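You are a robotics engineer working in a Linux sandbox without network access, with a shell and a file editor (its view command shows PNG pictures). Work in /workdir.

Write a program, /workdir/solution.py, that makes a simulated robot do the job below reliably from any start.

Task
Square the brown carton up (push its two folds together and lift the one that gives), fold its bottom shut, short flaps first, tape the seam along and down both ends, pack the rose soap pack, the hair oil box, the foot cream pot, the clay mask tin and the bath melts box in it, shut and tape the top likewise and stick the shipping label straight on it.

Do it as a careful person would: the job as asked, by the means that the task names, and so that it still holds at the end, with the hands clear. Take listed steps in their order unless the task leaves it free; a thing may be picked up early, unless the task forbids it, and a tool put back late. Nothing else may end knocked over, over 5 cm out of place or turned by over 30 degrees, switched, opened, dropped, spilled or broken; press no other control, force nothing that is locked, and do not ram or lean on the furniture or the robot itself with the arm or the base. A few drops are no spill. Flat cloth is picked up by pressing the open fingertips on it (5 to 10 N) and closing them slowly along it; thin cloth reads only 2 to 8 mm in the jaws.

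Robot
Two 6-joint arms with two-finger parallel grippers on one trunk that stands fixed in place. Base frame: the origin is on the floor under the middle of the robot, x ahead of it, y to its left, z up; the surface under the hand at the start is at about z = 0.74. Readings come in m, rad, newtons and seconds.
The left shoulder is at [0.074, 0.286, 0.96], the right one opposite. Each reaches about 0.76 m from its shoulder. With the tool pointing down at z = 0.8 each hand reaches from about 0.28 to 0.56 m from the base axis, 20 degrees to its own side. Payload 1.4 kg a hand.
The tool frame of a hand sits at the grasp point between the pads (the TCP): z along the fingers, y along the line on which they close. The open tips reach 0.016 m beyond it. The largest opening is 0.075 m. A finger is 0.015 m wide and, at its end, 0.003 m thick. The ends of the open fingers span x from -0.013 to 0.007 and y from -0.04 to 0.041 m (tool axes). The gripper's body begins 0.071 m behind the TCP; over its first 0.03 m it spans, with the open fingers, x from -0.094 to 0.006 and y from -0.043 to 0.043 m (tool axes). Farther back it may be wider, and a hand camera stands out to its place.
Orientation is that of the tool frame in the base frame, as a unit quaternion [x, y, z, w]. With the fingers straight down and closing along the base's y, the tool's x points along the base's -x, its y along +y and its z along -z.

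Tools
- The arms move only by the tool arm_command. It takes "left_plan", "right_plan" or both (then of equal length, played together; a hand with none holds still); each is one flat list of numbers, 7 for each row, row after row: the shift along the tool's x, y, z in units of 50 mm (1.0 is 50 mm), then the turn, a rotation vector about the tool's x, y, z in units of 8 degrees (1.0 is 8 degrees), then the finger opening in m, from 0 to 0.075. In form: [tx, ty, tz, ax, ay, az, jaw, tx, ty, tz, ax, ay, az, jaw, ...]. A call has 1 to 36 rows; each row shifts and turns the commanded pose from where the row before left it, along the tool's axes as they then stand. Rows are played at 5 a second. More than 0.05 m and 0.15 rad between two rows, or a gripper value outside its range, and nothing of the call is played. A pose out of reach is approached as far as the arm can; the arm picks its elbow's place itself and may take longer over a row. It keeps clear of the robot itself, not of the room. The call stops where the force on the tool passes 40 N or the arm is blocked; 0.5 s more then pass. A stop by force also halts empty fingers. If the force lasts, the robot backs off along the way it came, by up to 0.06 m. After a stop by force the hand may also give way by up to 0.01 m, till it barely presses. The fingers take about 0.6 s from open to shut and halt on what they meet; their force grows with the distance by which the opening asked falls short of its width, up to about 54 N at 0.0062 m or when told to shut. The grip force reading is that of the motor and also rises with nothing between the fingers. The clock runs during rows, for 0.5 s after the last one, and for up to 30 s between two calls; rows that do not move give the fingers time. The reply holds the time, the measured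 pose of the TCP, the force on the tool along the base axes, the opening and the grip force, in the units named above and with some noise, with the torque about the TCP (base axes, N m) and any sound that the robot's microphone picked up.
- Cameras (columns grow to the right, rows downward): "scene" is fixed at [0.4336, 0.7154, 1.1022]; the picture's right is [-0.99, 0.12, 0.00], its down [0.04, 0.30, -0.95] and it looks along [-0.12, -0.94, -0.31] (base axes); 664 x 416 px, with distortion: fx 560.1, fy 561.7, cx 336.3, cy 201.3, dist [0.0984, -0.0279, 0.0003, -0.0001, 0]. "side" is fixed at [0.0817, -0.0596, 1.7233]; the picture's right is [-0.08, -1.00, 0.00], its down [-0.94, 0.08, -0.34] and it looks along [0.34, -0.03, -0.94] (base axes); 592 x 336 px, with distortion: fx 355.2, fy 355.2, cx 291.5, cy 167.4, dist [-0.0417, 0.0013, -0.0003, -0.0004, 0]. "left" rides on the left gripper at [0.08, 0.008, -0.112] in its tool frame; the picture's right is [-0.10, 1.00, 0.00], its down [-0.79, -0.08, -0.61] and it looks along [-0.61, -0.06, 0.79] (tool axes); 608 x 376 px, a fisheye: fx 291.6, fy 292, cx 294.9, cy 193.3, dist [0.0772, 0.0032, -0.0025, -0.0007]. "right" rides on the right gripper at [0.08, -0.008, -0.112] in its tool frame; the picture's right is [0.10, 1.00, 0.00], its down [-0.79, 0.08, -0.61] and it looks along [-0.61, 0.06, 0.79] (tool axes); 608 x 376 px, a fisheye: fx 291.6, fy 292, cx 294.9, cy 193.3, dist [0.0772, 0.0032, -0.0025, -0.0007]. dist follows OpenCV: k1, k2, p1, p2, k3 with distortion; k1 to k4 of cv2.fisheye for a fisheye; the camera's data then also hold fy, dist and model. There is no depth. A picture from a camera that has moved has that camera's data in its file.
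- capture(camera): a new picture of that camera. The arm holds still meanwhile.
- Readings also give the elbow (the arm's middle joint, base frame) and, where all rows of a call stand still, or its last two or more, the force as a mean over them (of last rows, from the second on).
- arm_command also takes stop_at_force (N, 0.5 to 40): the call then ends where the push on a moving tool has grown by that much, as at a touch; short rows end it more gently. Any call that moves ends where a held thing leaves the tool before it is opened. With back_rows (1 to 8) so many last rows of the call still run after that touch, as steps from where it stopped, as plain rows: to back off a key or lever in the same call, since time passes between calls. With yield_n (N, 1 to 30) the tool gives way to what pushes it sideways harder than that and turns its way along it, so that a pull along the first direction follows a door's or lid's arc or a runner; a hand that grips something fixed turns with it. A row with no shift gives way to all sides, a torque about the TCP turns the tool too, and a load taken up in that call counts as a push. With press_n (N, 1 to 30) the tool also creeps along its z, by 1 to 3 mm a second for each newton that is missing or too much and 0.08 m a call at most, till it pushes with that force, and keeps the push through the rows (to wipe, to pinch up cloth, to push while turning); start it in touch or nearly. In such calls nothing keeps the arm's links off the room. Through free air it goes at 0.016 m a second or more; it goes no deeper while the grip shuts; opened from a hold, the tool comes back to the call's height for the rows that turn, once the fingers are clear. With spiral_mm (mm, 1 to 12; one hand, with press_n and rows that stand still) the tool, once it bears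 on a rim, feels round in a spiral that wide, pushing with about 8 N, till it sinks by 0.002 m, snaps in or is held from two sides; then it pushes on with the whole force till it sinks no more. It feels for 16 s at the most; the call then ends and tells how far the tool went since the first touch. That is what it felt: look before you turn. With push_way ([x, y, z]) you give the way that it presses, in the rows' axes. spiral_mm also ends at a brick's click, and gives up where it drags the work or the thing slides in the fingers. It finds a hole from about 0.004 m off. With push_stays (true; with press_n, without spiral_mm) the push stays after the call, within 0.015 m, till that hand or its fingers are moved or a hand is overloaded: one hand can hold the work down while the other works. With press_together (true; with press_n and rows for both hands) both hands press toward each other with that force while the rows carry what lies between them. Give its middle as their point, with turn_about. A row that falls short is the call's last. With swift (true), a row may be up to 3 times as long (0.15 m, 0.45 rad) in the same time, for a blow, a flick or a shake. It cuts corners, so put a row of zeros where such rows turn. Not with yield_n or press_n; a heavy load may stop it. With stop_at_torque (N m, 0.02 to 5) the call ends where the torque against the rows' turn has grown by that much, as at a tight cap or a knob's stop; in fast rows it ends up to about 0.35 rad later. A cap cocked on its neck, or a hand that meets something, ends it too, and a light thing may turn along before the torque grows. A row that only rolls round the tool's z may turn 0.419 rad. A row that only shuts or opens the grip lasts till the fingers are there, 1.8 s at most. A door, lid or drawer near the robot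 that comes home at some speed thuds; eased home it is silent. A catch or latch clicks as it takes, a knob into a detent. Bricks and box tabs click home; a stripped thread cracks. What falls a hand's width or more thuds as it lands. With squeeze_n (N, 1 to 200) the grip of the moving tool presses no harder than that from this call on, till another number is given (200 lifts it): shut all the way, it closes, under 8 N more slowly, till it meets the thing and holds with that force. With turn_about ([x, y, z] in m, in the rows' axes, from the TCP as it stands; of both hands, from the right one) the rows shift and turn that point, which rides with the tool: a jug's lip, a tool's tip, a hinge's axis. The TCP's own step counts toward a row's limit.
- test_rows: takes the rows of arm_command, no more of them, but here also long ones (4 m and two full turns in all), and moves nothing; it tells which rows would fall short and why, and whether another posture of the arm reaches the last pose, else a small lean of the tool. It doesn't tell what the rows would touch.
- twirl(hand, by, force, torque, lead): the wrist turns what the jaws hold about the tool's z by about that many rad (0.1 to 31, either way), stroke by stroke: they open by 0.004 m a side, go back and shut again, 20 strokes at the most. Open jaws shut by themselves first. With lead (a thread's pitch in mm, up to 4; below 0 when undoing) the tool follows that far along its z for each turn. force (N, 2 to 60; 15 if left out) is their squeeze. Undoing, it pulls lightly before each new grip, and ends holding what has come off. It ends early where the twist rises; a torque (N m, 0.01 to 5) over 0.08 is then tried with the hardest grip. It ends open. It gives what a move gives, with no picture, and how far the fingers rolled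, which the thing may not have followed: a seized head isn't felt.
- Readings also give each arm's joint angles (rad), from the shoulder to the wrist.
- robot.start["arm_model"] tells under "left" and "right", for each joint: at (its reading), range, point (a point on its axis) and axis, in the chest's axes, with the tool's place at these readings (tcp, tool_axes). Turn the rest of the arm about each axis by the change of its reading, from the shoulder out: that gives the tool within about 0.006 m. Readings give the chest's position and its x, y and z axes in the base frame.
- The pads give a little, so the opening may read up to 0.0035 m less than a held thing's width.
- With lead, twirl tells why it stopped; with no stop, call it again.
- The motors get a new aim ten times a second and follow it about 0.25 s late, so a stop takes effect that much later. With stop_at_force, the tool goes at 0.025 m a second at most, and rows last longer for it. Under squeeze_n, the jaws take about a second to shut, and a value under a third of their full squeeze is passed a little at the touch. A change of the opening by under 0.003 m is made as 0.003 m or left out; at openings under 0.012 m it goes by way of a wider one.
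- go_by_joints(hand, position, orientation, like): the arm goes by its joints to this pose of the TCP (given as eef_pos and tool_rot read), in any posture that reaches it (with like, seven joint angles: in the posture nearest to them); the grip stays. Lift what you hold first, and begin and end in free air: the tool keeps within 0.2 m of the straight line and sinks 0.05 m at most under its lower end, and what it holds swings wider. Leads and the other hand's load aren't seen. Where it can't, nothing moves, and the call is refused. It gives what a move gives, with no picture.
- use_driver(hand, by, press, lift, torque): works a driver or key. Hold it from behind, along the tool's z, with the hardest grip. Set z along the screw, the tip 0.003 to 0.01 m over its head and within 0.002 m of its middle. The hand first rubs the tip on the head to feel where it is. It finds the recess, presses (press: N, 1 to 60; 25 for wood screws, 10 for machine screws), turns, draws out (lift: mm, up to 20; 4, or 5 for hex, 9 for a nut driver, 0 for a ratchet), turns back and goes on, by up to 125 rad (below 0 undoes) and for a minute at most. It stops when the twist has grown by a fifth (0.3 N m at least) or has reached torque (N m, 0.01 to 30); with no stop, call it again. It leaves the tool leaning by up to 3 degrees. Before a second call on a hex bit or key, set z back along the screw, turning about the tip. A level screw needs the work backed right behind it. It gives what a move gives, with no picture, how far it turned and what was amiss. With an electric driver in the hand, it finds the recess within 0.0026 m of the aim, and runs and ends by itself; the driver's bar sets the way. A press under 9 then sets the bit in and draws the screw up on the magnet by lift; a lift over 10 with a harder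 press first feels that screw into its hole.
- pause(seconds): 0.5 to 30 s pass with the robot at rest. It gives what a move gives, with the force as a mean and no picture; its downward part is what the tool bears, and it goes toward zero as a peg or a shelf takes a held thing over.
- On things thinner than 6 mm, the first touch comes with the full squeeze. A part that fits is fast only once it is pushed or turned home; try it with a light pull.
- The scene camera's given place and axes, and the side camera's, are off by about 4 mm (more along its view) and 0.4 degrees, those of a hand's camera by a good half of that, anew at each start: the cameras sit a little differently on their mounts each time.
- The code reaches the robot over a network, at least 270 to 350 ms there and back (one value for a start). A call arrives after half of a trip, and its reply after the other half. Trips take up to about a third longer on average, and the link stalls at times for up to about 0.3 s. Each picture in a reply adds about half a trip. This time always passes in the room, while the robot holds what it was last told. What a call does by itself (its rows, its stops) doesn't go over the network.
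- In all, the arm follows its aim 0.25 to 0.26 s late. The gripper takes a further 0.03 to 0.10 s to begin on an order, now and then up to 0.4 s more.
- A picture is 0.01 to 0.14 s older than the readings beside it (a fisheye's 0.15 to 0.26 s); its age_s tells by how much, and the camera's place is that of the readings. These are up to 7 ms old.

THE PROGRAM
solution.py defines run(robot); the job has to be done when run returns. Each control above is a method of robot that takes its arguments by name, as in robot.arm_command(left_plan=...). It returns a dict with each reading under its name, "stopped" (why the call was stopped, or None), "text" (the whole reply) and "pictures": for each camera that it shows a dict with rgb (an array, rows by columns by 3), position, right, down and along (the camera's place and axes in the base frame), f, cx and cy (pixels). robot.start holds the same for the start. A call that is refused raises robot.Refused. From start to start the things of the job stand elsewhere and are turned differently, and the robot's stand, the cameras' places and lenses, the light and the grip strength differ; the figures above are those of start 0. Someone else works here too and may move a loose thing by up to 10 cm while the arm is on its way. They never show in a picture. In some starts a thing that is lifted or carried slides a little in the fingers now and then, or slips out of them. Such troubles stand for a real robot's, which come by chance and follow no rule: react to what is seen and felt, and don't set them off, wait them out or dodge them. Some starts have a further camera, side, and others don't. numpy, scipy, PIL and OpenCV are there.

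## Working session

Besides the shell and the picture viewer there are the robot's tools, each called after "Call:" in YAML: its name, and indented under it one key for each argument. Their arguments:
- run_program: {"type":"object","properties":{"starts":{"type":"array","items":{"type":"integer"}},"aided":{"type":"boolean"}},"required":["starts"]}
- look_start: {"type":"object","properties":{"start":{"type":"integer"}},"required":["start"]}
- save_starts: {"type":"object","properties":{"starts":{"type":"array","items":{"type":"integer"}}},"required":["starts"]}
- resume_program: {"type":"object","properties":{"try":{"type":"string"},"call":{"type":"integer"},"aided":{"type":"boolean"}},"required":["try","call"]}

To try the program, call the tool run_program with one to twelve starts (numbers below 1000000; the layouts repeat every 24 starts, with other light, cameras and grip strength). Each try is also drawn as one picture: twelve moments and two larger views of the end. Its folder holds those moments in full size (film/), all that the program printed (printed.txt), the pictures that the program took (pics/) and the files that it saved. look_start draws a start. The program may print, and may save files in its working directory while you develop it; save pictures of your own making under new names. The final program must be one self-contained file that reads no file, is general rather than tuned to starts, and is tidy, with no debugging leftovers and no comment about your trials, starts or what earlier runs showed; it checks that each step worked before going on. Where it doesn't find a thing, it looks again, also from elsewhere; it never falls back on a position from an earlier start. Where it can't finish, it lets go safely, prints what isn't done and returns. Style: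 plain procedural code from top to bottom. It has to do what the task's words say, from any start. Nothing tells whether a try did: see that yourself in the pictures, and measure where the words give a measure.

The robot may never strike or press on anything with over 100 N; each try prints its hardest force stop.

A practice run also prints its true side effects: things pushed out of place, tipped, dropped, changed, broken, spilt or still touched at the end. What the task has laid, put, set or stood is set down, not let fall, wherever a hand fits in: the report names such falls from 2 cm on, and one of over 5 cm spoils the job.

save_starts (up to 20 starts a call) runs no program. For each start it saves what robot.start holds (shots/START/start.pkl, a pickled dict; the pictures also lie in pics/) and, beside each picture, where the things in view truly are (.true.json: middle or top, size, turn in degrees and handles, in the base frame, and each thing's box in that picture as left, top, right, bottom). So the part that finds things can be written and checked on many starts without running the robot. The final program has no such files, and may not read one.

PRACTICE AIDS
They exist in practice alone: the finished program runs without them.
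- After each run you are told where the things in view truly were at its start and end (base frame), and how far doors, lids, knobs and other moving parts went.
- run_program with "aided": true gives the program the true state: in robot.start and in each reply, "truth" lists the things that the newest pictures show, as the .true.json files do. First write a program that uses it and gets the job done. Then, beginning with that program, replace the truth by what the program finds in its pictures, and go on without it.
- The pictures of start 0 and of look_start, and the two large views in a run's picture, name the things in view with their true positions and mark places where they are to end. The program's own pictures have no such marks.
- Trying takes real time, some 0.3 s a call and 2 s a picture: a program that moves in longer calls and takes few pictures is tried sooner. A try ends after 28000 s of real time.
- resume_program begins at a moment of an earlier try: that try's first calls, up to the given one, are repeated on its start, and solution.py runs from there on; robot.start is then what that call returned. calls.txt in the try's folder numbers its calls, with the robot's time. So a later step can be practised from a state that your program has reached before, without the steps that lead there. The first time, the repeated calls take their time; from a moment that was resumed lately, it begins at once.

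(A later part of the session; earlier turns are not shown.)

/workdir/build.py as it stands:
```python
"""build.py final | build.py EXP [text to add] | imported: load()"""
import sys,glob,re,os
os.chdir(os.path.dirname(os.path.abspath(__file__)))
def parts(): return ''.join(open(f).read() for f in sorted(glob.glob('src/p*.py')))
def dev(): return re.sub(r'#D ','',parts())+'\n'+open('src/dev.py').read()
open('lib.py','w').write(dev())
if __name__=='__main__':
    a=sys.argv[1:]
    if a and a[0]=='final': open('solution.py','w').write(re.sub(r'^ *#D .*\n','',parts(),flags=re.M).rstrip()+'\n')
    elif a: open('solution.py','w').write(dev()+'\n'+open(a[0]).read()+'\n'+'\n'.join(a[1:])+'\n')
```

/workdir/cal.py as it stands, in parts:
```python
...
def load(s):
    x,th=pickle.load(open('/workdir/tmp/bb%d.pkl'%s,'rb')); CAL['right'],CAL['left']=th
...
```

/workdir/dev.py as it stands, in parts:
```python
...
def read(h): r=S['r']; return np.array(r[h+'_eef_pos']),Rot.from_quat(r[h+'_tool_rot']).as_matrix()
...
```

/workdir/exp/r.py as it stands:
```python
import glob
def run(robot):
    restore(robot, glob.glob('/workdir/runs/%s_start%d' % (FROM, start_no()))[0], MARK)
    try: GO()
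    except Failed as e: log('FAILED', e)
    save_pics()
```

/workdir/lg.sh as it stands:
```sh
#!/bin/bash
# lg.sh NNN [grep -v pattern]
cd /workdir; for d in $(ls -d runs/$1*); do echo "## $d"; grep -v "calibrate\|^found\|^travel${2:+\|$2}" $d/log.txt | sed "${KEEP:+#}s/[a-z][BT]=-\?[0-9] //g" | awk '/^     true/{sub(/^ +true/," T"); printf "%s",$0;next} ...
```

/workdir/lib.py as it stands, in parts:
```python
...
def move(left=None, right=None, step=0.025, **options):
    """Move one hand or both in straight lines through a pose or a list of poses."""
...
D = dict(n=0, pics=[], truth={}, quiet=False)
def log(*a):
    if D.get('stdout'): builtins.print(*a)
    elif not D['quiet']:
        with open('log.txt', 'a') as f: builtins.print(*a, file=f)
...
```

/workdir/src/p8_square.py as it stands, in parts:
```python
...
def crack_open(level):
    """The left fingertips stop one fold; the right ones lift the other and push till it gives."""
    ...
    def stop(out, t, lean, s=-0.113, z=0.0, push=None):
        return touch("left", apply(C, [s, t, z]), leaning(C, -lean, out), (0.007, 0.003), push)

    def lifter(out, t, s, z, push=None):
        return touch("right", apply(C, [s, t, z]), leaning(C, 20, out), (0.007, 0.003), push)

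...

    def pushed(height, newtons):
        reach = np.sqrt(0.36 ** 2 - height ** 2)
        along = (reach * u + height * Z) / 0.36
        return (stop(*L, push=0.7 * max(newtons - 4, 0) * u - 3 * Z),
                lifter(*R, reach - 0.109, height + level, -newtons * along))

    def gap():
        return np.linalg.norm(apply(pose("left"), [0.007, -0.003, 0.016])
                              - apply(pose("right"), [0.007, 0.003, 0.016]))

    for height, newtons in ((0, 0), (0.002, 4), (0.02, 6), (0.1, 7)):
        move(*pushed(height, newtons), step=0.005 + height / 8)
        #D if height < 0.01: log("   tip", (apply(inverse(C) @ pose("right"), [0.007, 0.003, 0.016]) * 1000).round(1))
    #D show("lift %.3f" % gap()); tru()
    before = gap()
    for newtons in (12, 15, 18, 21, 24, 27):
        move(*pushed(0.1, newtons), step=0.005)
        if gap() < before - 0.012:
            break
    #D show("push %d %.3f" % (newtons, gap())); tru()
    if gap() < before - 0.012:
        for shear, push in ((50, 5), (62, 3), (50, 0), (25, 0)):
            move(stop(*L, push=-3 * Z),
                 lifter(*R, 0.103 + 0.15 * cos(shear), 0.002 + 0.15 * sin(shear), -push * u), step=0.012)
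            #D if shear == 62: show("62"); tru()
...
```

```bash
cd /workdir; ls runs/027_start3 runs/044_start3 | head -40; for r in 020 027 033 038; do echo "#### $r"; tail -22 runs/${r}_start3/solution.py | cut -c1-260; done
```

```text
runs/027_start3:
calls.pkl
calls.txt
film
film.png
log.txt
pics
pics.pkl
printed.txt
solution.py

runs/044_start3:
calls.pkl
calls.txt
film
film.png
log.txt
pics
pics.pkl
printed.txt
solution.py
#### 020
        return at('right',P(s+shift,z),lean(lam,22),-0.0375,F)
    jgo('left',Lf(-0.114,0.88),jaw=0); jgo('right',Rt(0.262,0.86),jaw=w)
    go(left=Lf(-0.114,0.753),right=Rt(0.262,0.759)); show()
    move(left=Lf(-0.109,0.743,(0,-5)),right=Rt(0.262,0.7485,(0,-3)),step=0.005,keep=True); show('down'); cap('right'); cap('left')
    print(pose('left')[0]-Lf(-0.109,0.743)[0],pose('right')[0]-Rt(0.262,0.7485)[0])
    move(left=Lf(-0.107,0.743,(5,-6)),right=N(2,(-6,-3)),step=0.005,keep=True); show('in'); look()
    for th,F in((2,12),(6,12),(12,10),(20,7),(30,5),(45,4),(60,4)):
        move(left=Lf(-0.107,0.743,(F*0.8,-6)),right=N(th,(-F,-2)),step=0.01,keep=True); show('th %d'%th); look(); print(pose('right')[0]-N(th,None)[0])
    cap('right')
    move(right=[N(45,None),N(30,None),Rt(0.27,0.82)],step=0.015); show('back'); look()
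    go(right=K(20,0.016,25,None,0.02)+(0.075,)); cap('right')
    for th,d,lam,F in((20,0.016,25,2),(30,0.016,25,3),(45,0.018,22,3),(60,0.02,19,3)):
        move(right=K(th,d,lam,(-F,0)),step=0.01,keep=True); show('th %d'%th); look()
    for th in(75,90):
        move(right=K(th,0.02,None,(-4,-3 if th<80 else -8)),step=0.01,keep=True); show('th %d'%th); look()
    cap('scene'); rel('left',A([-0.02,0.06,0.06])); rel('left',A([-0.03,0.1,0.1]))
    for th,d,sh,F in((105,0.02,0,(-2,-8)),(120,0.018,0,(-1,-6)),(135,0.014,0.04,(0,-3)),(150,0.011,0.09,(0,-3)),(163,0.007,0.125,(0,-3))):
        move(right=K(th,d,None,F,sh),step=0.01,keep=True); show('th %d'%th); look()
    cap('scene')
    for th,d,sh in((150,0.011,0.09),(135,0.014,0.04),(120,0.014,0.02),(100,0.014,0.02)):
        move(right=K(th,d,None,None,sh),step=0.01,keep=True); show('th %d'%th); look()
    rel('right',A([0,-0.03,0.05])); show(); look(); S['r']=robot.pause(seconds=10); S['n']+=1; look(); cap('scene')
#### 027
import sys; sys.path.insert(0,'/workdir')
from steps import *
def run(robot):
    init(robot,n=72); c,yaw=tube(); u,v,_=turn(Z,yaw).T; c[2]=0
    jgo('right',(A([0.3,-0.45,0.98]),tool([0.3,-0.1,-1],[-1,0,0])),floor=0.93)
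    h0=c-0.048*v+0.895*Z; dn=-0.022*Z
    jgo('left',flap_pose(h0+dn,yaw,25,back=0.09),jaw=0.05); cap('left')
    go(left=flap_pose(h0+dn,yaw,25)); show('in'); look('left')
    go(left=flap_pose(h0,yaw,25)+(0.012,),step=0.005); show('up'); look('left')
    grip('left',0); show('pinch'); look(); cap('scene')
    y2=-58; c2=c+0.02*u; v2=turn(Z,y2)[:,1]; h1=c2+0.985*Z; h2=c2+0.0785*v2+0.911*Z
    for t in(0.25,0.5,0.75,1):
        go(left=flap_pose(h0+(h1-h0)*t+0.02*np.sin(np.pi*t)*Z,yaw+(y2-yaw)*max(0,2*t-1),25+85*t)); show('t %.2f'%t); look(); cap('scene')
    for t in(0.33,0.67,1):
        go(left=flap_pose(h1+(h2-h1)*t+0.012*np.sin(np.pi*t)*Z,y2,110-20*t)); show('down %.2f'%t); look(); cap('scene')
    grip('left',0.03); go(left=flap_pose(h2,y2,90,back=0.08)); show(); look(); cap('scene'); cap('left')
#### 033
import sys; sys.path.insert(0,'/workdir')
from steps import *
def run(robot):
    init(robot,n=121); yaw=-58; u,v,_=turn(Z,yaw).T; top=0.908
    h2=A([0.452,-0.107,0.912]); c=h2*[1,1,0]-0.0767*v
    RR=tool(-Z+0.45*v,-v)
    def pin(dev=0,up=0):
        Q=turn(Z,dev); return c+0.1067*u+0.0767*v+Q@(-0.0767*v)+(top+0.055+up)*Z,Q@RR
    jgo('right',pin(0,0.06),floor=0.995,jaw=0.05); go(right=pin()); grip('right',0); show('pinch'); look()
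    move(right=pin(8),keep=True); show('over'); look(); go(right=pin(0)); show('square'); look()
    grip('left',0.03); go(left=flap_pose(h2,yaw,90,back=0.08)); show('free'); look()
    RL=tool(u-Z,-u)
    def L1(s,z,k=1): return at('left',c-s*u+(top+z)*Z,RL,[0.007*k-0.008*(1-k),0,0.016])
    def arc(a,r): b=np.radians(a); return L1(0.1067-r*np.sin(b)+0.003*np.cos(b),r*np.cos(b)+0.003*np.sin(b),np.clip(a/45-0.5,0,1))
    go(left=[L1(0.15,0.1,0)+(0,),L1(0.13,0.06,0)]); show(); look()
    for aa in((0,15),(30,),(45,),(60,),(75,90)):
        move(left=[arc(a,0.06) for a in aa],step=0.015,keep=True); show('arc %d'%aa[-1]); look()
    cap('left'); up=L1(0.07,0.07); move(left=up,keep=True); look()
    move(left=[arc(90,0.05),arc(105,0.05),arc(120,0.05)],step=0.015,keep=True); show('120'); look(); cap('scene'); move(left=up,keep=True); look(); cap('left')
#### 038
import sys; sys.path.insert(0,'/workdir')
from steps import *
def run(robot):
    init(robot,n=169); yaw=-59; u,v,_=turn(Z,yaw).T; top=0.908; c=A([0.3835,-0.165,0])
    RL=tool(0.6*u-Z,-u); hl=c-0.1067*u+top*Z
    L=lambda a,r,F=4:fold('left',hl,u,RL,[0.007,0,0.016],a,r,F)
    up=L(45,0.07,0); go(left=up); move(left=[L(90,0.05),L(105,0.05)],step=0.015,keep=True); move(left=up,keep=True); look()
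    grip('right',0.03); rel('right',0.05*Z); c,yaw=box(); u,v,_=turn(Z,yaw).T
    RS=tool(1.1*u-Z,-u); RR=tool(-Z+0.18*v,-v); hg=c+0.1067*u+top*Z; hl=c-0.1067*u+top*Z; RL=tool(0.6*u-Z,-u)
    stop=lambda g,z=0,F=None:at('left',c-(0.1085+g)*u+(top-0.012+z)*Z,RS,[-0.008,0,0.016],F)
    go(left=[stop(0.02,0.08)+(0.05,),stop(0.01)]); move(left=stop(0),keep=True); show('stop')
    go(right=[at('right',hg+0.04*u+0.095*Z,RR,[0,0,0.016])+(0,),at('right',hg+0.025*u+0.06*Z,RR,[0,0,0.016])])
    Rt=lambda a,r,F=4:fold('right',hg,-u,RR,[0,0,0.016],a,r,F,0.005*v)
    aa=((0,1),(15,4),(30,5),(45,5),(60,5),(75,5),(90,4))
    move(right=[Rt(a,0.06,F) for a,F in aa],left=[stop(0,0,F*np.cos(np.radians(a))*u) for a,F in aa],step=0.015,keep=True); show('arc'); look()
    move(left=[stop(0.02),stop(0.02,0.06)+(0,),L(45,0.07,0),L(90,0.05)],right=[Rt(90,0.06),Rt(90,0.06),Rt(90,0.055),Rt(90,0.05)],keep=True); look()
    move(left=[L(105,0.05),L(122,0.05)],right=[Rt(105,0.05),Rt(126,0.05)],step=0.015,keep=True); show('deep'); look('right'); look(); pause(30); look()
    move(left=[L(90,0.05,0),L(45,0.07,0)],right=[Rt(90,0.05,0),Rt(45,0.08,0)],keep=True); look()
    move(left=(pose('left')[0]+0.06*Z-0.03*u,RL),right=(pose('right')[0]+0.06*Z,RR)); c,yaw=box()
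    two=long_flaps(c,yaw,0.912)
```

View /workdir/start0/pics/000_side.png

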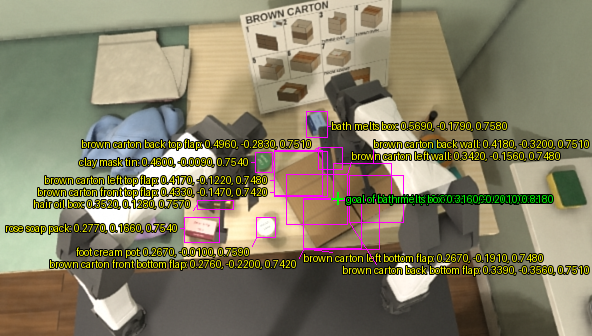

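View /workdir/start0/pics/000_scene.png

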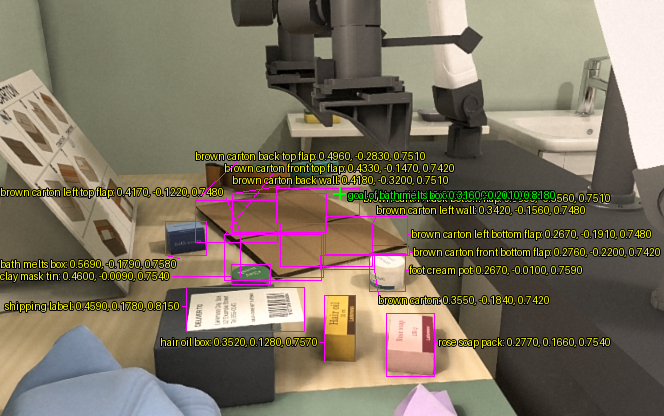

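```bash
cd /workdir; for r in 040 041 042 043 044; do echo "#### $r"; tail -n +3 runs/${r}_start3/solution.py | cut -c1-300; done; cat body.py | tail -8; cat runs/044_start3/log.txt | cut -c1-170 | tail -30
```

```text
#### 040
def run(robot):
    init(robot,n=190); S['jaw']['right']=S['jaw']['left']=0; top=0.908; c,yaw=box(); u,v,_=turn(Z,yaw).T
    go(left=[(pose('left')[0]-0.06*u,pose('left')[1]),far_pinch(c,yaw,top,0,0.06)+(0.04,)])
    go(left=far_pinch(c,yaw,top,-8)); grip('left',0); show('pinch'); look()
    go(right=[chord(c,yaw,top,0.07,su=0.03),chord(c,yaw,top,0.05)]); look(); go(right=chord(c,yaw,top,0.0),step=0.015); show('chord'); look(); cap('scene'); cap('left')
    move(left=far_pinch(c,yaw,top,45),keep=True); show('roll'); look()
    RR=tool(-Z+0.9*v,-v); hr=c-0.0767*v+0.912*Z
    def near(a,r,F):
        k=np.clip(a/30-1,0,2)/2
        return fold('right',hr,v,RR,[0.007*k-0.008*(1-k),0,0.016],a,r,F,(-0.02+0.06*k)*u)
    move(right=[chord(c,yaw,top,0.03,-0.012),chord(c,yaw,top,0.095,-0.012,0.02,out=35)]); show('out'); look()
    move(left=far_pinch(c,yaw,top,60),keep=True); show('roll'); look()
    go(right=[near(-25,0.11,0),near(-25,0.065,0)]); look()
    for aa in(((0,1),(15,3)),((30,4),),((45,5),),((60,5),),((75,6),),((92,10),)):
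        move(right=[near(a,0.06,F) for a,F in aa],step=0.015,keep=True); show('arc %d'%aa[-1][0]); look()
    cap('scene'); grip('left',0.015); move(left=far_pinch(c,yaw,top,50,0.05)); look()
    go(left=[straddle(c,yaw,top,0.08,-0.13)+(0.05,),straddle(c,yaw,top,0.07,-0.07)]); 
    T=straddle(c,yaw,top,0.06,-0.07); move(left=[(T[0]+0.03*v,T[1]),(T[0]+0.02*v-0.02*Z,T[1]),straddle(c,yaw,top,0,-0.07,F=-20*Z)],step=0.015); show('straddle'); look()
    move(right=[near(80,0.06,0),near(40,0.1,0)]); show(); look(); cap('scene'); cap('right'); cap('left')
#### 041
def run(robot):
    init(robot,n=213); S['jaw']['right']=S['jaw']['left']=0; top=0.908; c,yaw=box(); u,v,_=turn(Z,yaw).T
    T=far_right(c,yaw,top,50); go(right=[(T[0]+0.03*Z,T[1]),T]); move(right=far_right(c,yaw,top,60),keep=True); show('on'); look()
    grip('left',0.012); move(left=far_pinch(c,yaw,top,60,0.05)); look()
    move(right=[far_right(c,yaw,top,75,F=5),far_right(c,yaw,top,90,F=20)],keep=True,step=0.01); show('down'); c,yaw=box(); cap('scene')
    T=near_left(c,yaw,top,-15); go(left=[(T[0]+0.06*Z-0.04*u,T[1],0.05),(T[0]+0.035*Z,T[1]),T]); look()
    for aa in(((0,1),(15,2)),((30,3),),((45,4),),((60,5),),((75,6),),((90,20),)):
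        move(left=[near_left(c,yaw,top,a,F=F) for a,F in aa],step=0.015,keep=True); show('arc %d'%aa[-1][0]); look()
    T=far_right(c,yaw,top,90); move(right=(T[0]+0.08*Z,T[1])); show(); c,yaw=box(); cap('scene'); cap('right'); cap('left')
#### 042
def run(robot):
    init(robot,n=225); S['jaw']['right']=0; top=0.908; c,yaw=box(); u,v,_=turn(Z,yaw).T
    move(right=press(c,yaw,top,1,90,0.045,9)); show('lighter'); look()
    go(left=[far_pinch(c,yaw,top,60,0.07),near_pinch(c,yaw,top,0,0.07)+(0.04,),near_pinch(c,yaw,top,0)]); grip('left',0); show('pinch'); look()
    for a in(15,30,45,62):
        move(left=near_pinch(c,yaw,top,a),keep=True); show('roll %d'%a); look(); print(S['r']['left_torque'])
    cap('scene')
    T=press(c,yaw,top,-1,50); U=press(c,yaw,top,1,50)
    go(right=[(U[0]+0.03*Z,U[1]),(T[0]+0.03*Z,T[1]),T]); show('on'); look()
    grip('left',0.012); move(left=near_pinch(c,yaw,top,58,0.05)); look()
    move(right=[press(c,yaw,top,-1,75,F=5),press(c,yaw,top,-1,90,F=10)],keep=True,step=0.01); show('down'); c,yaw=box(); cap('scene')
    move(right=[press(c,yaw,top,-1,60),press(c,yaw,top,-1,30,0.1)]); c,yaw=box(); cap('right')
    go(left=[straddle(c,yaw,top,0.06,-0.15)+(0.05,),straddle(c,yaw,top,0.055,-0.08)]); 
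    move(left=straddle(c,yaw,top,0,-0.08,F=-18*Z),step=0.012); show('straddle'); c,yaw=box(); cap('scene'); cap('right'); cap('left')
#### 043
def run(robot):
    init(robot,n=262); top=0.914; c=A([0.38,-0.174,0]); yaw=-56
    T=pose('right'); go(right=(A([0.33,-0.36,1.0]),tool([0.4,0,-1],[-1,0,0]))); take_gun(); c,yaw=box()
    Rl=lambda *a:roller(c,yaw,*a)
    jgo('right',Rl(0.16,top+0.0,80),floor=0.9); go(right=Rl(0.14,top-0.05,97)); gshow('near',c,yaw); look(); cap('scene'); print(S['truth'].get('teal tape gun'))
    move(right=Rl(0.1205,top-0.05,97,(-6,0)),step=0.005,keep=True); gshow('press',c,yaw); look(); pause(2); print(S['r']['text'])
    for z in(-0.03,-0.01,0):
        move(right=Rl(0.1205,top+z,97,(-6,2)),step=0.007,keep=True); gshow('up',c,yaw)
    move(right=[Rl(0.1085+0.012*np.cos(b),top+0.012*np.sin(b),90,(-6*np.cos(b),-6*np.sin(b))) for b in(0.5,1,1.57)],step=0.007,keep=True); gshow('round',c,yaw); look()
    for s,al in((0.08,80),(0.05,80),(0.02,80)):
        move(right=Rl(s,top+0.012,al,(-2,-8)),step=0.01,keep=True); gshow('along',c,yaw); look()
    cap('scene'); cap('right')
#### 044
def run(robot):
    init(robot,n=298); top=0.914; c=A([0.379,-0.173,0]); yaw=-56; u,v,_=turn(Z,yaw).T; S['held']['right']=put(GUN_BALLS,inv(GG))
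    Rl=lambda *a:roller(c,yaw,*a); S['cmd']['right']=Rl(0.02,top+0.012,80,(-2,-8))
    T=pose('left'); move(left=(T[0]+0.03*Z,T[1])); look()
    go(left=[side_hold(c,yaw,top,0.03,s=-0.08,sv=0.07)+(0,),side_hold(c,yaw,top,0.015)]); move(left=side_hold(c,yaw,top,0,15),keep=True); show('held'); look()
    for s,al in((-0.02,70),(-0.06,60),(-0.1085,50)):
        move(right=Rl(s,top+0.012,al,(-2,-8)),step=0.01,keep=True); gshow('along',c,yaw); look()
    move(right=[Rl(-0.1085-0.012*np.sin(b),top+0.012*np.cos(b),50-10*b,(6*np.sin(b),-6*np.cos(b))) for b in(0.5,1,1.57)],step=0.007,keep=True); gshow('round',c,yaw); look(); cap('scene')
    for z in(-0.02,-0.04,-0.06):
        move(right=Rl(-0.1205,top+z,30,(6,-2)),step=0.007,keep=True); gshow('down',c,yaw); cap('scene')
    for d,al in((0.0,40),(0.01,50),(0.02,60),(0.03,70),(0.05,70)):
        move(right=Rl(-0.1205-d,top-0.06,al),step=0.007,keep=True); gshow('cut',c,yaw); cap('scene')
    look()
            a=np.radians(ang.get(n+k,0)); f=s*w*np.cos(a)-d*np.sin(a)
            out[n+k]=(c+off*d+s*hz*w+0.0375*f,np.array([e,f,np.cross(e,f)]),np.array([half,0.0375,0.0018]))
    return out
def boxgap(B,box):
    q=np.abs((B[:,:3]-box[0])@box[1].T)-box[2]
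    return (np.linalg.norm(np.maximum(q,0),axis=1)+np.minimum(q.max(1),0)-B[:,3]).min()
BAR=(np.array([0,0,0.78]),np.eye(3),np.array([0.15,0.45,0.10]))
def hand_only(h,T,w): return np.vstack([put(hand_balls(w),T),arm_balls(h,T)[-6:]])
   SOUND ['heard: snap']
[308] along t=406 | l 442 -134 921 F -1 4 21 w0.0 | r 297 -60 1079 F 1 0 -3 w21.7
     roller suv [-0.084 -0.018  0.889] alpha 64 axle z 0.046 [0.12, 0.09, -0.02]
   carton [0.333, -0.252, 0.864] -67.0 90 bB=90 fB=90 lB=90 rB=90 bT=0 bW=90 lW=89
[310] along t=410 | l 442 -134 921 F -2 4 21 w0.0 | r 252 16 1067 F 0 -3 -6 w21.7
     roller suv [-0.155  0.     0.882] alpha 59 axle z -0.011 [0.15, 0.2, 0.02]
   carton [0.333, -0.252, 0.864] -67.0 90 bB=90 fB=90 lB=90 rB=90 bT=0 bW=90 lW=89
   CLOSE hands 0.010
[312] round t=413 | l 442 -135 921 F -2 4 21 w0.0 | r 241 28 1044 F 0 -1 -4 w21.7
     roller suv [-0.079 -0.007  0.933] alpha 24 axle z -0.005 [0.23, 0.18, 0.04]
   carton [0.333, -0.252, 0.864] -67.0 90 bB=90 fB=90 lB=90 rB=90 bT=0 bW=90 lW=89
   CLOSE hands 0.003
[315] down t=416 | l 442 -135 921 F -2 3 21 w0.0 | r 238 40 1011 F 0 0 -1 w21.7
     roller suv [-0.09  -0.002  0.903] alpha 23 axle z -0.022 [0.29, 0.16, 0.07]
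   CLOSE hands 0.005
[317] down t=418 | l 442 -135 921 F -2 4 20 w0.0 | r 239 39 992 F -1 0 -2 w21.7
     roller suv [-0.088 -0.002  0.885] alpha 23 axle z -0.025 [0.28, 0.19, 0.0]
[319] down t=420 | l 442 -135 921 F -2 4 20 w0.0 | r 239 40 972 F -1 0 -2 w21.7
     roller suv [-0.088 -0.001  0.865] alpha 23 axle z -0.025 [0.27, 0.12, 0.02]
[321] cut t=422 | l 442 -135 921 F -3 4 20 w0.0 | r 247 34 1000 F 0 2 -6 w21.7
     roller suv [-0.115  0.013  0.852] alpha 39 axle z -0.069 [0.28, 0.14, -0.01]
[323] cut t=424 | l 442 -135 921 F -3 4 21 w0.0 | r 256 19 1017 F 0 2 -4 w21.7
     roller suv [-0.124  0.011  0.848] alpha 48 axle z -0.060 [0.22, 0.08, -0.03]
[325] cut t=426 | l 442 -135 921 F -2 4 20 w0.0 | r 266 1 1033 F 0 3 -5 w21.7
     roller suv [-0.133  0.007  0.85 ] alpha 58 axle z -0.051 [0.23, 0.08, -0.01]
[327] cut t=428 | l 442 -135 921 F -2 4 21 w0.0 | r 280 -19 1042 F 0 3 -3 w21.7
     roller suv [-0.139  0.005  0.849] alpha 67 axle z -0.040 [0.18, 0.04, -0.06]
[329] cut t=430 | l 442 -135 921 F -2 5 21 w0.0 | r 266 -2 1039 F 0 -2 -5 w21.7
     roller suv [-0.163  0.002  0.845] alpha 68 axle z -0.027 [0.2, 0.07, 0.09]
   carton [0.333, -0.252, 0.864] -67.0 90 bB=90 fB=90 lB=90 rB=90 bT=0 bW=90 lW=89
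```

```bash
cd /workdir; python3 - <<'E'
import re
s=open('src/p8_square.py').read()
a=s.index("    def pushed(height, newtons):"); b=s.index("    def gap():")
s=s[:a]+'''    def pushed(height, newtons):
        reach = np.sqrt(0.36 ** 2 - height ** 2)
        along = (reach * u + height * Z) / 0.36
        left = stop(*L, push=0.7 * max(newtons - 4, 0) * u - 3 * Z)
        if D["v"].get("up") and height > 0.01:
            left = stop(*L, -0.111, D["v"]["up"], newtons * along)
        return left, lifter(*R, reach - 0.109, height + level, -newtons * along)

'''+s[b:]
s=s.replace("(12, 15, 18, 21, 24, 27)","range(10, 32, 2)")
s=s.replace("(0.02, 6), (0.1, 7))","(0.02, 6), (D['v'].get('h',0.1), 7))").replace("move(*pushed(0.1, newtons)","move(*pushed(D['v'].get('h',0.1), newtons)")
open('src/p8_square.py','w').write(s)
E
cat > exp/pop.py <<'E'
def nextvar():
    L=json.load(open('/workdir/tmp/var.json')); json.dump(L[1:],open('/workdir/tmp/var.json','w')); D['v']=L[0]; log('VAR',L[0])
def GO():
    nextvar(); crack_open(D['v']['level'])
E
cat exp/r.py >> exp/pop.py
echo '[{"level":0.0055},{"level":0.007,"up":0.005},{"level":0.0085}]' > tmp/var.json
python3 build.py exp/pop.py "FROM='046';MARK='survey'"; cat runs/048_start3/log.txt | cut -c1-170
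```

```text
choose left stop_poses [15.   -0.02 30.  ] ease 0.033
choose right lifter_poses [20.    -0.035] ease 0.016
travel left 2 corners 18 rows
travel right 2 corners 9 rows
   [56] STOPPED stopped in row 3 (left hand): the force on the tool changed by as much as was asked; the commanded p
   left touch z -0.0015
   [57] STOPPED stopped in row 3 (right hand): the force on the tool changed by as much as was asked; the commanded 
   right touch z 0.0002
   tip [258.7 -36.1   7. ]
   tip [255.3 -35.3   6.3]
   tip [252.7 -34.8   6.3]
   tip [249.7 -33.6   8.2]
[68] lift 0.357 t=171 | l 357 14 755 F -1 3 3 w0.0 | r 342 -347 860 F 0 -6 0 w0.0
     true [0.376, -0.097, 0.77] -91.0 tilt 16 bB=0 fB=0 lB=0 fT=0 lT=0 bW=178 lW=2
[75] push 27 0.322 t=179 | l 357 8 759 F -2 14 0 w0.0 | r 326 -316 869 F -1 -14 13 w0.0
     true [0.371, -0.105, 0.743] -94.0 tilt 1 bB=0 fB=0 lB=0 rB=0 lT=0 bW=131 lW=48 rW=48
[78] 62 t=183 | l 357 17 754 F 0 1 3 w0.0 | r 344 -288 889 F -2 -6 3 w0.0
     true [0.376, -0.1, 0.742] -90.0 tilt 0 bB=0 fB=0 lB=0 rB=0 lT=0 bW=120 lW=59 rW=59
     true [0.375, -0.099, 0.742] -91.0 tilt 0 bB=0 fB=0 lB=0 rB=0 lT=0 bW=159 lW=20
```

Call:
resume_program:
  try: "046_start3"
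  call: 48
  aided: true

```text
start 3: the program ran to its end; ended at 192 s after 37 calls; force stops 0; side effects: none; picture: runs/049_start3/film.png
truly, at the start (base frame, m): brown carton middle [0.375, -0.105, 0.742], turned -90.0 degrees; rose soap pack middle [0.257, 0.204, 0.754], turned 66.0 degrees; brown carton inside top [0.333, -0.105, 0.818], turned -90.0 degrees; hair oil box middle [0.394, 0.24, 0.757], turned -119.0 degrees; foot cream pot middle [0.347, 0.14, 0.759], turned 87.0 degrees; clay mask tin middle [0.451, 0.057, 0.754], turned 37.0 degrees; bath melts box middle [0.544, 0.042, 0.758], turned -46.0 degrees; shipping label middle [0.522, 0.182, 0.815], turned -78.0 degrees; purple face cloth middle [0.302, 0.435, 0.768], its own corners [[0.325, 0.547, 0.743], [0.36, 0.43, 0.745], [0.268, 0.32, 0.743], [0.366, 0.452, 0.786]], 21% lying open; brown carton left bottom flap middle [0.293, -0.075, 0.748], turned to 0.0 degrees (shut 90.0, open 0.0); brown carton front bottom flap middle [0.289, -0.105, 0.742], turned to 0.0 degrees (shut 90.0, open 0.0); brown carton left wall middle [0.375, -0.075, 0.748], turned to 2.0 degrees (shut 90.0, open 0.0); brown carton back bottom flap middle [0.289, -0.255, 0.751], turned to 0.0 degrees (shut 90.0, open 0.0); brown carton left top flap middle [0.457, -0.075, 0.748], turned to 0.0 degrees (shut 90.0, open 0.0); brown carton back wall middle [0.375, -0.255, 0.751], turned to 178.0 degrees (shut 90.0, open 0.0); brown carton front top flap middle [0.461, -0.105, 0.742], turned to 0.0 degrees (shut 90.0, open 0.0)
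truly, at the end (base frame, m): brown carton middle [0.373, -0.097, 0.742], turned -91.0 degrees; rose soap pack middle [0.257, 0.204, 0.754], turned 66.0 degrees; brown carton inside top [0.331, -0.097, 0.818], turned -91.0 degrees; hair oil box middle [0.394, 0.24, 0.757], turned -119.0 degrees; foot cream pot middle [0.347, 0.14, 0.759], turned 87.0 degrees; clay mask tin middle [0.451, 0.057, 0.754], turned 37.0 degrees; bath melts box middle [0.544, 0.042, 0.758], turned -46.0 degrees; shipping label middle [0.522, 0.182, 0.815], turned -78.0 degrees; brown carton left wall middle [0.374, -0.067, 0.748], turned to 2.0 degrees (shut 90.0, open 0.0); teal tape gun middle [0.408, -0.442, 0.769], turned 15.0 degrees; brown carton left bottom flap middle [0.292, -0.066, 0.748], turned to 0.0 degrees (shut 90.0, open 0.0); brown carton right wall middle [0.37, -0.278, 0.744], turned to 2.0 degrees (shut 90.0, open 0.0); brown carton right bottom flap middle [0.288, -0.276, 0.744], turned to -0.0 degrees (shut 90.0, open 0.0); brown carton left top flap middle [0.456, -0.069, 0.748], turned to 0.0 degrees (shut 90.0, open 0.0); brown carton front bottom flap middle [0.287, -0.096, 0.742], turned to 0.0 degrees (shut 90.0, open 0.0); brown carton back wall middle [0.371, -0.247, 0.751], turned to 178.0 degrees (shut 90.0, open 0.0)
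truly, parts that move: brown carton left bottom flap turns from 90 (shut) to 0 (open) degrees: 0 at the start, 0 to 0 on the way, 0 at the end; brown carton front bottom flap turns from 90 (shut) to 0 (open) degrees: 0 at the start, 0 to 0 on the way, 0 at the end; brown carton left wall turns from 90 (shut) to 0 (open) degrees: 2 at the start, 2 to 2 on the way, 2 at the end; brown carton back bottom flap turns from 90 (shut) to 0 (open) degrees: 0 at the start, 0 to 0.1 on the way, 0.1 at the end; brown carton left top flap turns from 90 (shut) to 0 (open) degrees: 0 at the start, 0 to 0 on the way, 0 at the end; brown carton back wall turns from 90 (shut) to 0 (open) degrees: 178 at the start, 178 to 178 on the way, 178 at the end; brown carton front top flap turns from 90 (shut) to 0 (open) degrees: 0 at the start, 0 to 0 on the way, 0 at the end; brown carton back top flap turns from 90 (shut) to 0 (open) degrees: 0 at the start, 0 to 0 on the way, 0 at the end
```

Call:
resume_program:
  try: "046_start3"
  call: 48
  aided: true

```text
start 3: the program ran to its end; ended at 196 s after 39 calls; force stops 0; side effects: none; picture: runs/050_start3/film.png
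truly, at the start (base frame, m): brown carton middle [0.375, -0.105, 0.742], turned -90.0 degrees; rose soap pack middle [0.257, 0.204, 0.754], turned 66.0 degrees; brown carton inside top [0.333, -0.105, 0.818], turned -90.0 degrees; hair oil box middle [0.394, 0.24, 0.757], turned -119.0 degrees; foot cream pot middle [0.347, 0.14, 0.759], turned 87.0 degrees; clay mask tin middle [0.451, 0.057, 0.754], turned 37.0 degrees; bath melts box middle [0.544, 0.042, 0.758], turned -46.0 degrees; shipping label middle [0.522, 0.182, 0.815], turned -78.0 degrees; purple face cloth middle [0.302, 0.435, 0.768], its own corners [[0.325, 0.547, 0.743], [0.36, 0.43, 0.745], [0.268, 0.32, 0.743], [0.366, 0.452, 0.786]], 21% lying open; brown carton left bottom flap middle [0.293, -0.075, 0.748], turned to 0.0 degrees (shut 90.0, open 0.0); brown carton front bottom flap middle [0.289, -0.105, 0.742], turned to 0.0 degrees (shut 90.0, open 0.0); brown carton left wall middle [0.375, -0.075, 0.748], turned to 2.0 degrees (shut 90.0, open 0.0); brown carton back bottom flap middle [0.289, -0.255, 0.751], turned to 0.0 degrees (shut 90.0, open 0.0); brown carton left top flap middle [0.457, -0.075, 0.748], turned to 0.0 degrees (shut 90.0, open 0.0); brown carton back wall middle [0.375, -0.255, 0.751], turned to 178.0 degrees (shut 90.0, open 0.0); brown carton front top flap middle [0.461, -0.105, 0.742], turned to 0.0 degrees (shut 90.0, open 0.0)
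truly, at the end (base frame, m): brown carton middle [0.377, -0.099, 0.742], turned -92.0 degrees; rose soap pack middle [0.257, 0.204, 0.754], turned 66.0 degrees; brown carton inside top [0.335, -0.098, 0.818], turned -92.0 degrees; hair oil box middle [0.394, 0.24, 0.757], turned -119.0 degrees; foot cream pot middle [0.347, 0.14, 0.759], turned 87.0 degrees; clay mask tin middle [0.451, 0.057, 0.754], turned 37.0 degrees; bath melts box middle [0.544, 0.042, 0.758], turned -46.0 degrees; shipping label middle [0.522, 0.182, 0.815], turned -78.0 degrees; brown carton left wall middle [0.378, -0.063, 0.772], turned to 20.4 degrees (shut 90.0, open 0.0); brown carton left bottom flap middle [0.296, -0.061, 0.772], turned to 0.0 degrees (shut 90.0, open 0.0); brown carton right wall middle [0.372, -0.275, 0.768], turned to 20.4 degrees (shut 90.0, open 0.0); teal tape gun middle [0.408, -0.442, 0.769], turned 15.0 degrees; brown carton right bottom flap middle [0.29, -0.272, 0.768], turned to -0.0 degrees (shut 90.0, open 0.0); brown carton left top flap middle [0.461, -0.066, 0.772], turned to -0.1 degrees (shut 90.0, open 0.0); brown carton back wall middle [0.373, -0.239, 0.798], turned to 159.6 degrees (shut 90.0, open 0.0); brown carton back bottom flap middle [0.287, -0.237, 0.798], turned to -0.0 degrees (shut 90.0, open 0.0)
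truly, parts that move: brown carton left bottom flap turns from 90 (shut) to 0 (open) degrees: 0 at the start, 0 to 0 on the way, 0 at the end; brown carton front bottom flap turns from 90 (shut) to 0 (open) degrees: 0 at the start, 0 to 0.5 on the way, 0.5 at the end; brown carton left wall turns from 90 (shut) to 0 (open) degrees: 2 at the start, 2 to 61.1 on the way, 20.4 at the end; brown carton back bottom flap turns from 90 (shut) to 0 (open) degrees: 0 at the start, 0 to 0 on the way, -0 at the end; brown carton left top flap turns from 90 (shut) to 0 (open) degrees: 0 at the start, -0.1 to 0 on the way, -0.1 at the end; brown carton back wall turns from 90 (shut) to 0 (open) degrees: 178 at the start, 118.9 to 178 on the way, 159.6 at the end; brown carton front top flap turns from 90 (shut) to 0 (open) degrees: 0 at the start, 0 to 1.3 on the way, 1.3 at the end; brown carton back top flap turns from 90 (shut) to 0 (open) degrees: 0 at the start, -0.1 to 0 on the way, -0.1 at the end
```

Call:
resume_program:
  try: "046_start3"
  call: 48
  aided: true

```text
start 3: the program ran to its end; ended at 186 s after 33 calls; force stops 0; side effects: none; picture: runs/051_start3/film.png
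truly, at the start (base frame, m): brown carton middle [0.375, -0.105, 0.742], turned -90.0 degrees; rose soap pack middle [0.257, 0.204, 0.754], turned 66.0 degrees; brown carton inside top [0.333, -0.105, 0.818], turned -90.0 degrees; hair oil box middle [0.394, 0.24, 0.757], turned -119.0 degrees; foot cream pot middle [0.347, 0.14, 0.759], turned 87.0 degrees; clay mask tin middle [0.451, 0.057, 0.754], turned 37.0 degrees; bath melts box middle [0.544, 0.042, 0.758], turned -46.0 degrees; shipping label middle [0.522, 0.182, 0.815], turned -78.0 degrees; purple face cloth middle [0.302, 0.435, 0.768], its own corners [[0.325, 0.547, 0.743], [0.36, 0.43, 0.745], [0.268, 0.32, 0.743], [0.366, 0.452, 0.786]], 21% lying open; brown carton left bottom flap middle [0.293, -0.075, 0.748], turned to 0.0 degrees (shut 90.0, open 0.0); brown carton front bottom flap middle [0.289, -0.105, 0.742], turned to 0.0 degrees (shut 90.0, open 0.0); brown carton left wall middle [0.375, -0.075, 0.748], turned to 2.0 degrees (shut 90.0, open 0.0); brown carton back bottom flap middle [0.289, -0.255, 0.751], turned to 0.0 degrees (shut 90.0, open 0.0); brown carton left top flap middle [0.457, -0.075, 0.748], turned to 0.0 degrees (shut 90.0, open 0.0); brown carton back wall middle [0.375, -0.255, 0.751], turned to 178.0 degrees (shut 90.0, open 0.0); brown carton front top flap middle [0.461, -0.105, 0.742], turned to 0.0 degrees (shut 90.0, open 0.0)
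truly, at the end (base frame, m): brown carton middle [0.376, -0.099, 0.742], turned -92.0 degrees; rose soap pack middle [0.257, 0.204, 0.754], turned 66.0 degrees; brown carton inside top [0.334, -0.097, 0.818], turned -92.0 degrees; hair oil box middle [0.394, 0.24, 0.757], turned -119.0 degrees; foot cream pot middle [0.347, 0.14, 0.759], turned 87.0 degrees; clay mask tin middle [0.451, 0.057, 0.754], turned 37.0 degrees; bath melts box middle [0.544, 0.042, 0.758], turned -46.0 degrees; shipping label middle [0.522, 0.182, 0.815], turned -78.0 degrees; brown carton left wall middle [0.377, -0.064, 0.77], turned to 19.4 degrees (shut 90.0, open 0.0); brown carton left bottom flap middle [0.295, -0.061, 0.77], turned to 0.0 degrees (shut 90.0, open 0.0); brown carton right wall middle [0.371, -0.275, 0.767], turned to 19.4 degrees (shut 90.0, open 0.0); teal tape gun middle [0.408, -0.442, 0.769], turned 15.0 degrees; brown carton right bottom flap middle [0.288, -0.272, 0.767], turned to -0.0 degrees (shut 90.0, open 0.0); brown carton left top flap middle [0.459, -0.066, 0.77], turned to 0.0 degrees (shut 90.0, open 0.0); brown carton back wall middle [0.372, -0.24, 0.795], turned to 160.6 degrees (shut 90.0, open 0.0); brown carton back bottom flap middle [0.286, -0.237, 0.795], turned to 0.0 degrees (shut 90.0, open 0.0)
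truly, parts that move: brown carton left bottom flap turns from 90 (shut) to 0 (open) degrees: 0 at the start, 0 to 0 on the way, 0 at the end; brown carton front bottom flap turns from 90 (shut) to 0 (open) degrees: 0 at the start, 0 to 0 on the way, 0 at the end; brown carton left wall turns from 90 (shut) to 0 (open) degrees: 2 at the start, 2 to 59.4 on the way, 19.4 at the end; brown carton back bottom flap turns from 90 (shut) to 0 (open) degrees: 0 at the start, 0 to 0 on the way, 0 at the end; brown carton left top flap turns from 90 (shut) to 0 (open) degrees: 0 at the start, 0 to 0 on the way, 0 at the end; brown carton back wall turns from 90 (shut) to 0 (open) degrees: 178 at the start, 120.6 to 178 on the way, 160.6 at the end; brown carton front top flap turns from 90 (shut) to 0 (open) degrees: 0 at the start, 0 to 0 on the way, -0 at the end; brown carton back top flap turns from 90 (shut) to 0 (open) degrees: 0 at the start, 0 to 0 on the way, 0 at the end
```

```bash
cd /workdir; for r in 049 050 051; do ./lg.sh $r "STOPPED\|choose\|touch"; done
```

```text
## runs/049_start3

VAR {'level': 0.0055}
   tip [260.6 -34.3   5.7]
   tip [254.  -34.    6.6]
   tip [252.2 -34.    6.7]
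   tip [249.8 -34.8   8.5]
[69] lift 0.357 t=172 | l 357 14 755 F 2 1 1 w0.0 | r 344 -347 862 F 0 -6 0 w0.0 T [0.376, -0.097, 0.771] -90.0 tilt 16 bW=178 lW=2
[81] push 30 0.347 t=186 | l 357 12 757 F 2 18 2 w0.0 | r 334 -340 859 F -2 -23 6 w0.0 T [0.374, -0.094, 0.77] -91.0 tilt 15 bW=178 lW=2 T [0.373, -0.097, 0.742] -91

## runs/050_start3

VAR {'level': 0.007, 'up': 0.005}
   tip [259.5 -34.6   6.9]
   tip [254.6 -34.1   7.6]
   tip [252.1 -33.5   7.2]
   tip [250.3 -33.8   8.3]
[68] lift 0.354 t=171 | l 357 10 761 F 2 4 -4 w0.0 | r 343 -350 860 F 0 -7 0 w0.0 T [0.377, -0.099, 0.772] -91.0 tilt 15 bW=178 lW=2
[79] push 28 0.313 t=184 | l 369 -11 780 F 0 23 -2 w0.0 | r 332 -334 862 F -3 -20 17 w0.0 T [0.383, -0.121, 0.753] -95.0 tilt 6 bW=128 lW=52 rW=52
[82] 62 t=189 | l 355 18 754 F 0 3 6 w0.0 | r 345 -286 891 F 0 -4 0 w0.0 T [0.377, -0.098, 0.742] -90.0 tilt 0 bW=118 lW=61 rW=61 T [0.377, -0.099, 0.742] -92.0 tilt

## runs/051_start3

VAR {'level': 0.0085}
   tip [260.3 -34.6   8.4]
   tip [253.8 -35.1   8.8]
   tip [251.5 -33.7   8.8]
   tip [248.  -35.   10.1]
[67] lift 0.357 t=169 | l 356 15 755 F 2 1 5 w0.0 | r 343 -346 861 F 0 -6 0 w0.0 T [0.378, -0.096, 0.769] -91.0 tilt 15 bW=178 lW=2
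[73] push 18 0.334 t=176 | l 357 12 756 F -3 7 0 w0.0 | r 329 -325 866 F -1 -5 1 w0.0 T [0.372, -0.106, 0.743] -94.0 tilt 1 bW=133 lW=46 rW=46
[76] 62 t=180 | l 356 17 755 F 4 0 1 w0.0 | r 344 -287 889 F 0 -5 3 w0.0 T [0.377, -0.099, 0.742] -91.0 tilt 0 bW=120 lW=59 rW=59 T [0.376, -0.099, 0.742] -92.0 tilt
```

```bash
cd /workdir; echo '[{"level":0.0100},{"level":0.0085,"h":0.06},{"level":0.0085}]' > tmp/var.json
```

```text
(no output)
```

Call:
resume_program:
  try: "046_start3"
  call: 48
  aided: true

```text
start 3: the program ran to its end; ended at 189 s after 35 calls; force stops 0; side effects: none; picture: runs/052_start3/film.png
truly, at the start (base frame, m): brown carton middle [0.375, -0.105, 0.742], turned -90.0 degrees; rose soap pack middle [0.257, 0.204, 0.754], turned 66.0 degrees; brown carton inside top [0.333, -0.105, 0.818], turned -90.0 degrees; hair oil box middle [0.394, 0.24, 0.757], turned -119.0 degrees; foot cream pot middle [0.347, 0.14, 0.759], turned 87.0 degrees; clay mask tin middle [0.451, 0.057, 0.754], turned 37.0 degrees; bath melts box middle [0.544, 0.042, 0.758], turned -46.0 degrees; shipping label middle [0.522, 0.182, 0.815], turned -78.0 degrees; purple face cloth middle [0.302, 0.435, 0.768], its own corners [[0.325, 0.547, 0.743], [0.36, 0.43, 0.745], [0.268, 0.32, 0.743], [0.366, 0.452, 0.786]], 21% lying open; brown carton left bottom flap middle [0.293, -0.075, 0.748], turned to 0.0 degrees (shut 90.0, open 0.0); brown carton front bottom flap middle [0.289, -0.105, 0.742], turned to 0.0 degrees (shut 90.0, open 0.0); brown carton left wall middle [0.375, -0.075, 0.748], turned to 2.0 degrees (shut 90.0, open 0.0); brown carton back bottom flap middle [0.289, -0.255, 0.751], turned to 0.0 degrees (shut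 90.0, open 0.0); brown carton left top flap middle [0.457, -0.075, 0.748], turned to 0.0 degrees (shut 90.0, open 0.0); brown carton back wall middle [0.375, -0.255, 0.751], turned to 178.0 degrees (shut 90.0, open 0.0); brown carton front top flap middle [0.461, -0.105, 0.742], turned to 0.0 degrees (shut 90.0, open 0.0)
truly, at the end (base frame, m): brown carton middle [0.377, -0.1, 0.742], turned -91.0 degrees; rose soap pack middle [0.257, 0.204, 0.754], turned 66.0 degrees; brown carton inside top [0.335, -0.099, 0.818], turned -91.0 degrees; hair oil box middle [0.394, 0.24, 0.757], turned -119.0 degrees; foot cream pot middle [0.347, 0.14, 0.759], turned 87.0 degrees; clay mask tin middle [0.451, 0.057, 0.754], turned 37.0 degrees; bath melts box middle [0.544, 0.042, 0.758], turned -46.0 degrees; shipping label middle [0.522, 0.182, 0.815], turned -78.0 degrees; brown carton left wall middle [0.378, -0.065, 0.771], turned to 20.0 degrees (shut 90.0, open 0.0); brown carton left bottom flap middle [0.295, -0.063, 0.771], turned to 0.0 degrees (shut 90.0, open 0.0); brown carton right wall middle [0.374, -0.276, 0.768], turned to 20.0 degrees (shut 90.0, open 0.0); teal tape gun middle [0.408, -0.442, 0.769], turned 15.0 degrees; brown carton right bottom flap middle [0.291, -0.274, 0.768], turned to -0.0 degrees (shut 90.0, open 0.0); brown carton left top flap middle [0.46, -0.066, 0.771], turned to 0.0 degrees (shut 90.0, open 0.0); brown carton back wall middle [0.374, -0.241, 0.797], turned to 160.0 degrees (shut 90.0, open 0.0); brown carton back bottom flap middle [0.288, -0.239, 0.797], turned to 0.0 degrees (shut 90.0, open 0.0)
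truly, parts that move: brown carton left bottom flap turns from 90 (shut) to 0 (open) degrees: 0 at the start, 0 to 0 on the way, 0 at the end; brown carton front bottom flap turns from 90 (shut) to 0 (open) degrees: 0 at the start, 0 to 0 on the way, 0 at the end; brown carton left wall turns from 90 (shut) to 0 (open) degrees: 2 at the start, 2 to 60.4 on the way, 20 at the end; brown carton back bottom flap turns from 90 (shut) to 0 (open) degrees: 0 at the start, 0 to 0 on the way, 0 at the end; brown carton left top flap turns from 90 (shut) to 0 (open) degrees: 0 at the start, 0 to 0 on the way, 0 at the end; brown carton back wall turns from 90 (shut) to 0 (open) degrees: 178 at the start, 119.6 to 178 on the way, 160 at the end; brown carton front top flap turns from 90 (shut) to 0 (open) degrees: 0 at the start, 0 to 0 on the way, -0 at the end; brown carton back top flap turns from 90 (shut) to 0 (open) degrees: 0 at the start, 0 to 0 on the way, 0 at the end
```

Call:
resume_program:
  try: "046_start3"
  call: 48
  aided: true

```text
start 3: the program ran to its end; ended at 189 s after 35 calls; force stops 0; side effects: none; picture: runs/053_start3/film.png
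truly, at the start (base frame, m): brown carton middle [0.375, -0.105, 0.742], turned -90.0 degrees; rose soap pack middle [0.257, 0.204, 0.754], turned 66.0 degrees; brown carton inside top [0.333, -0.105, 0.818], turned -90.0 degrees; hair oil box middle [0.394, 0.24, 0.757], turned -119.0 degrees; foot cream pot middle [0.347, 0.14, 0.759], turned 87.0 degrees; clay mask tin middle [0.451, 0.057, 0.754], turned 37.0 degrees; bath melts box middle [0.544, 0.042, 0.758], turned -46.0 degrees; shipping label middle [0.522, 0.182, 0.815], turned -78.0 degrees; purple face cloth middle [0.302, 0.435, 0.768], its own corners [[0.325, 0.547, 0.743], [0.36, 0.43, 0.745], [0.268, 0.32, 0.743], [0.366, 0.452, 0.786]], 21% lying open; brown carton left bottom flap middle [0.293, -0.075, 0.748], turned to 0.0 degrees (shut 90.0, open 0.0); brown carton front bottom flap middle [0.289, -0.105, 0.742], turned to 0.0 degrees (shut 90.0, open 0.0); brown carton left wall middle [0.375, -0.075, 0.748], turned to 2.0 degrees (shut 90.0, open 0.0); brown carton back bottom flap middle [0.289, -0.255, 0.751], turned to 0.0 degrees (shut 90.0, open 0.0); brown carton left top flap middle [0.457, -0.075, 0.748], turned to 0.0 degrees (shut 90.0, open 0.0); brown carton back wall middle [0.375, -0.255, 0.751], turned to 178.0 degrees (shut 90.0, open 0.0); brown carton front top flap middle [0.461, -0.105, 0.742], turned to 0.0 degrees (shut 90.0, open 0.0)
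truly, at the end (base frame, m): brown carton middle [0.376, -0.099, 0.742], turned -91.0 degrees; rose soap pack middle [0.257, 0.204, 0.754], turned 66.0 degrees; brown carton inside top [0.334, -0.098, 0.818], turned -91.0 degrees; hair oil box middle [0.394, 0.24, 0.757], turned -119.0 degrees; foot cream pot middle [0.347, 0.14, 0.759], turned 87.0 degrees; clay mask tin middle [0.451, 0.057, 0.754], turned 37.0 degrees; bath melts box middle [0.544, 0.042, 0.758], turned -46.0 degrees; shipping label middle [0.522, 0.182, 0.815], turned -78.0 degrees; brown carton left wall middle [0.377, -0.064, 0.771], turned to 20.0 degrees (shut 90.0, open 0.0); brown carton left bottom flap middle [0.294, -0.062, 0.771], turned to 0.0 degrees (shut 90.0, open 0.0); teal tape gun middle [0.408, -0.442, 0.769], turned 15.0 degrees; brown carton right wall middle [0.372, -0.275, 0.768], turned to 20.0 degrees (shut 90.0, open 0.0); brown carton right bottom flap middle [0.289, -0.273, 0.767], turned to -0.0 degrees (shut 90.0, open 0.0); brown carton left top flap middle [0.459, -0.066, 0.771], turned to 0.0 degrees (shut 90.0, open 0.0); brown carton back wall middle [0.373, -0.24, 0.797], turned to 160.0 degrees (shut 90.0, open 0.0); brown carton back bottom flap middle [0.286, -0.238, 0.797], turned to 0.0 degrees (shut 90.0, open 0.0)
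truly, parts that move: brown carton left bottom flap turns from 90 (shut) to 0 (open) degrees: 0 at the start, 0 to 0 on the way, 0 at the end; brown carton front bottom flap turns from 90 (shut) to 0 (open) degrees: 0 at the start, 0 to 0 on the way, 0 at the end; brown carton left wall turns from 90 (shut) to 0 (open) degrees: 2 at the start, 2 to 61.2 on the way, 20 at the end; brown carton back bottom flap turns from 90 (shut) to 0 (open) degrees: 0 at the start, 0 to 0 on the way, 0 at the end; brown carton left top flap turns from 90 (shut) to 0 (open) degrees: 0 at the start, 0 to 0 on the way, 0 at the end; brown carton back wall turns from 90 (shut) to 0 (open) degrees: 178 at the start, 118.8 to 178 on the way, 160 at the end; brown carton front top flap turns from 90 (shut) to 0 (open) degrees: 0 at the start, 0 to 0 on the way, 0 at the end; brown carton back top flap turns from 90 (shut) to 0 (open) degrees: 0 at the start, 0 to 0 on the way, 0 at the end
```

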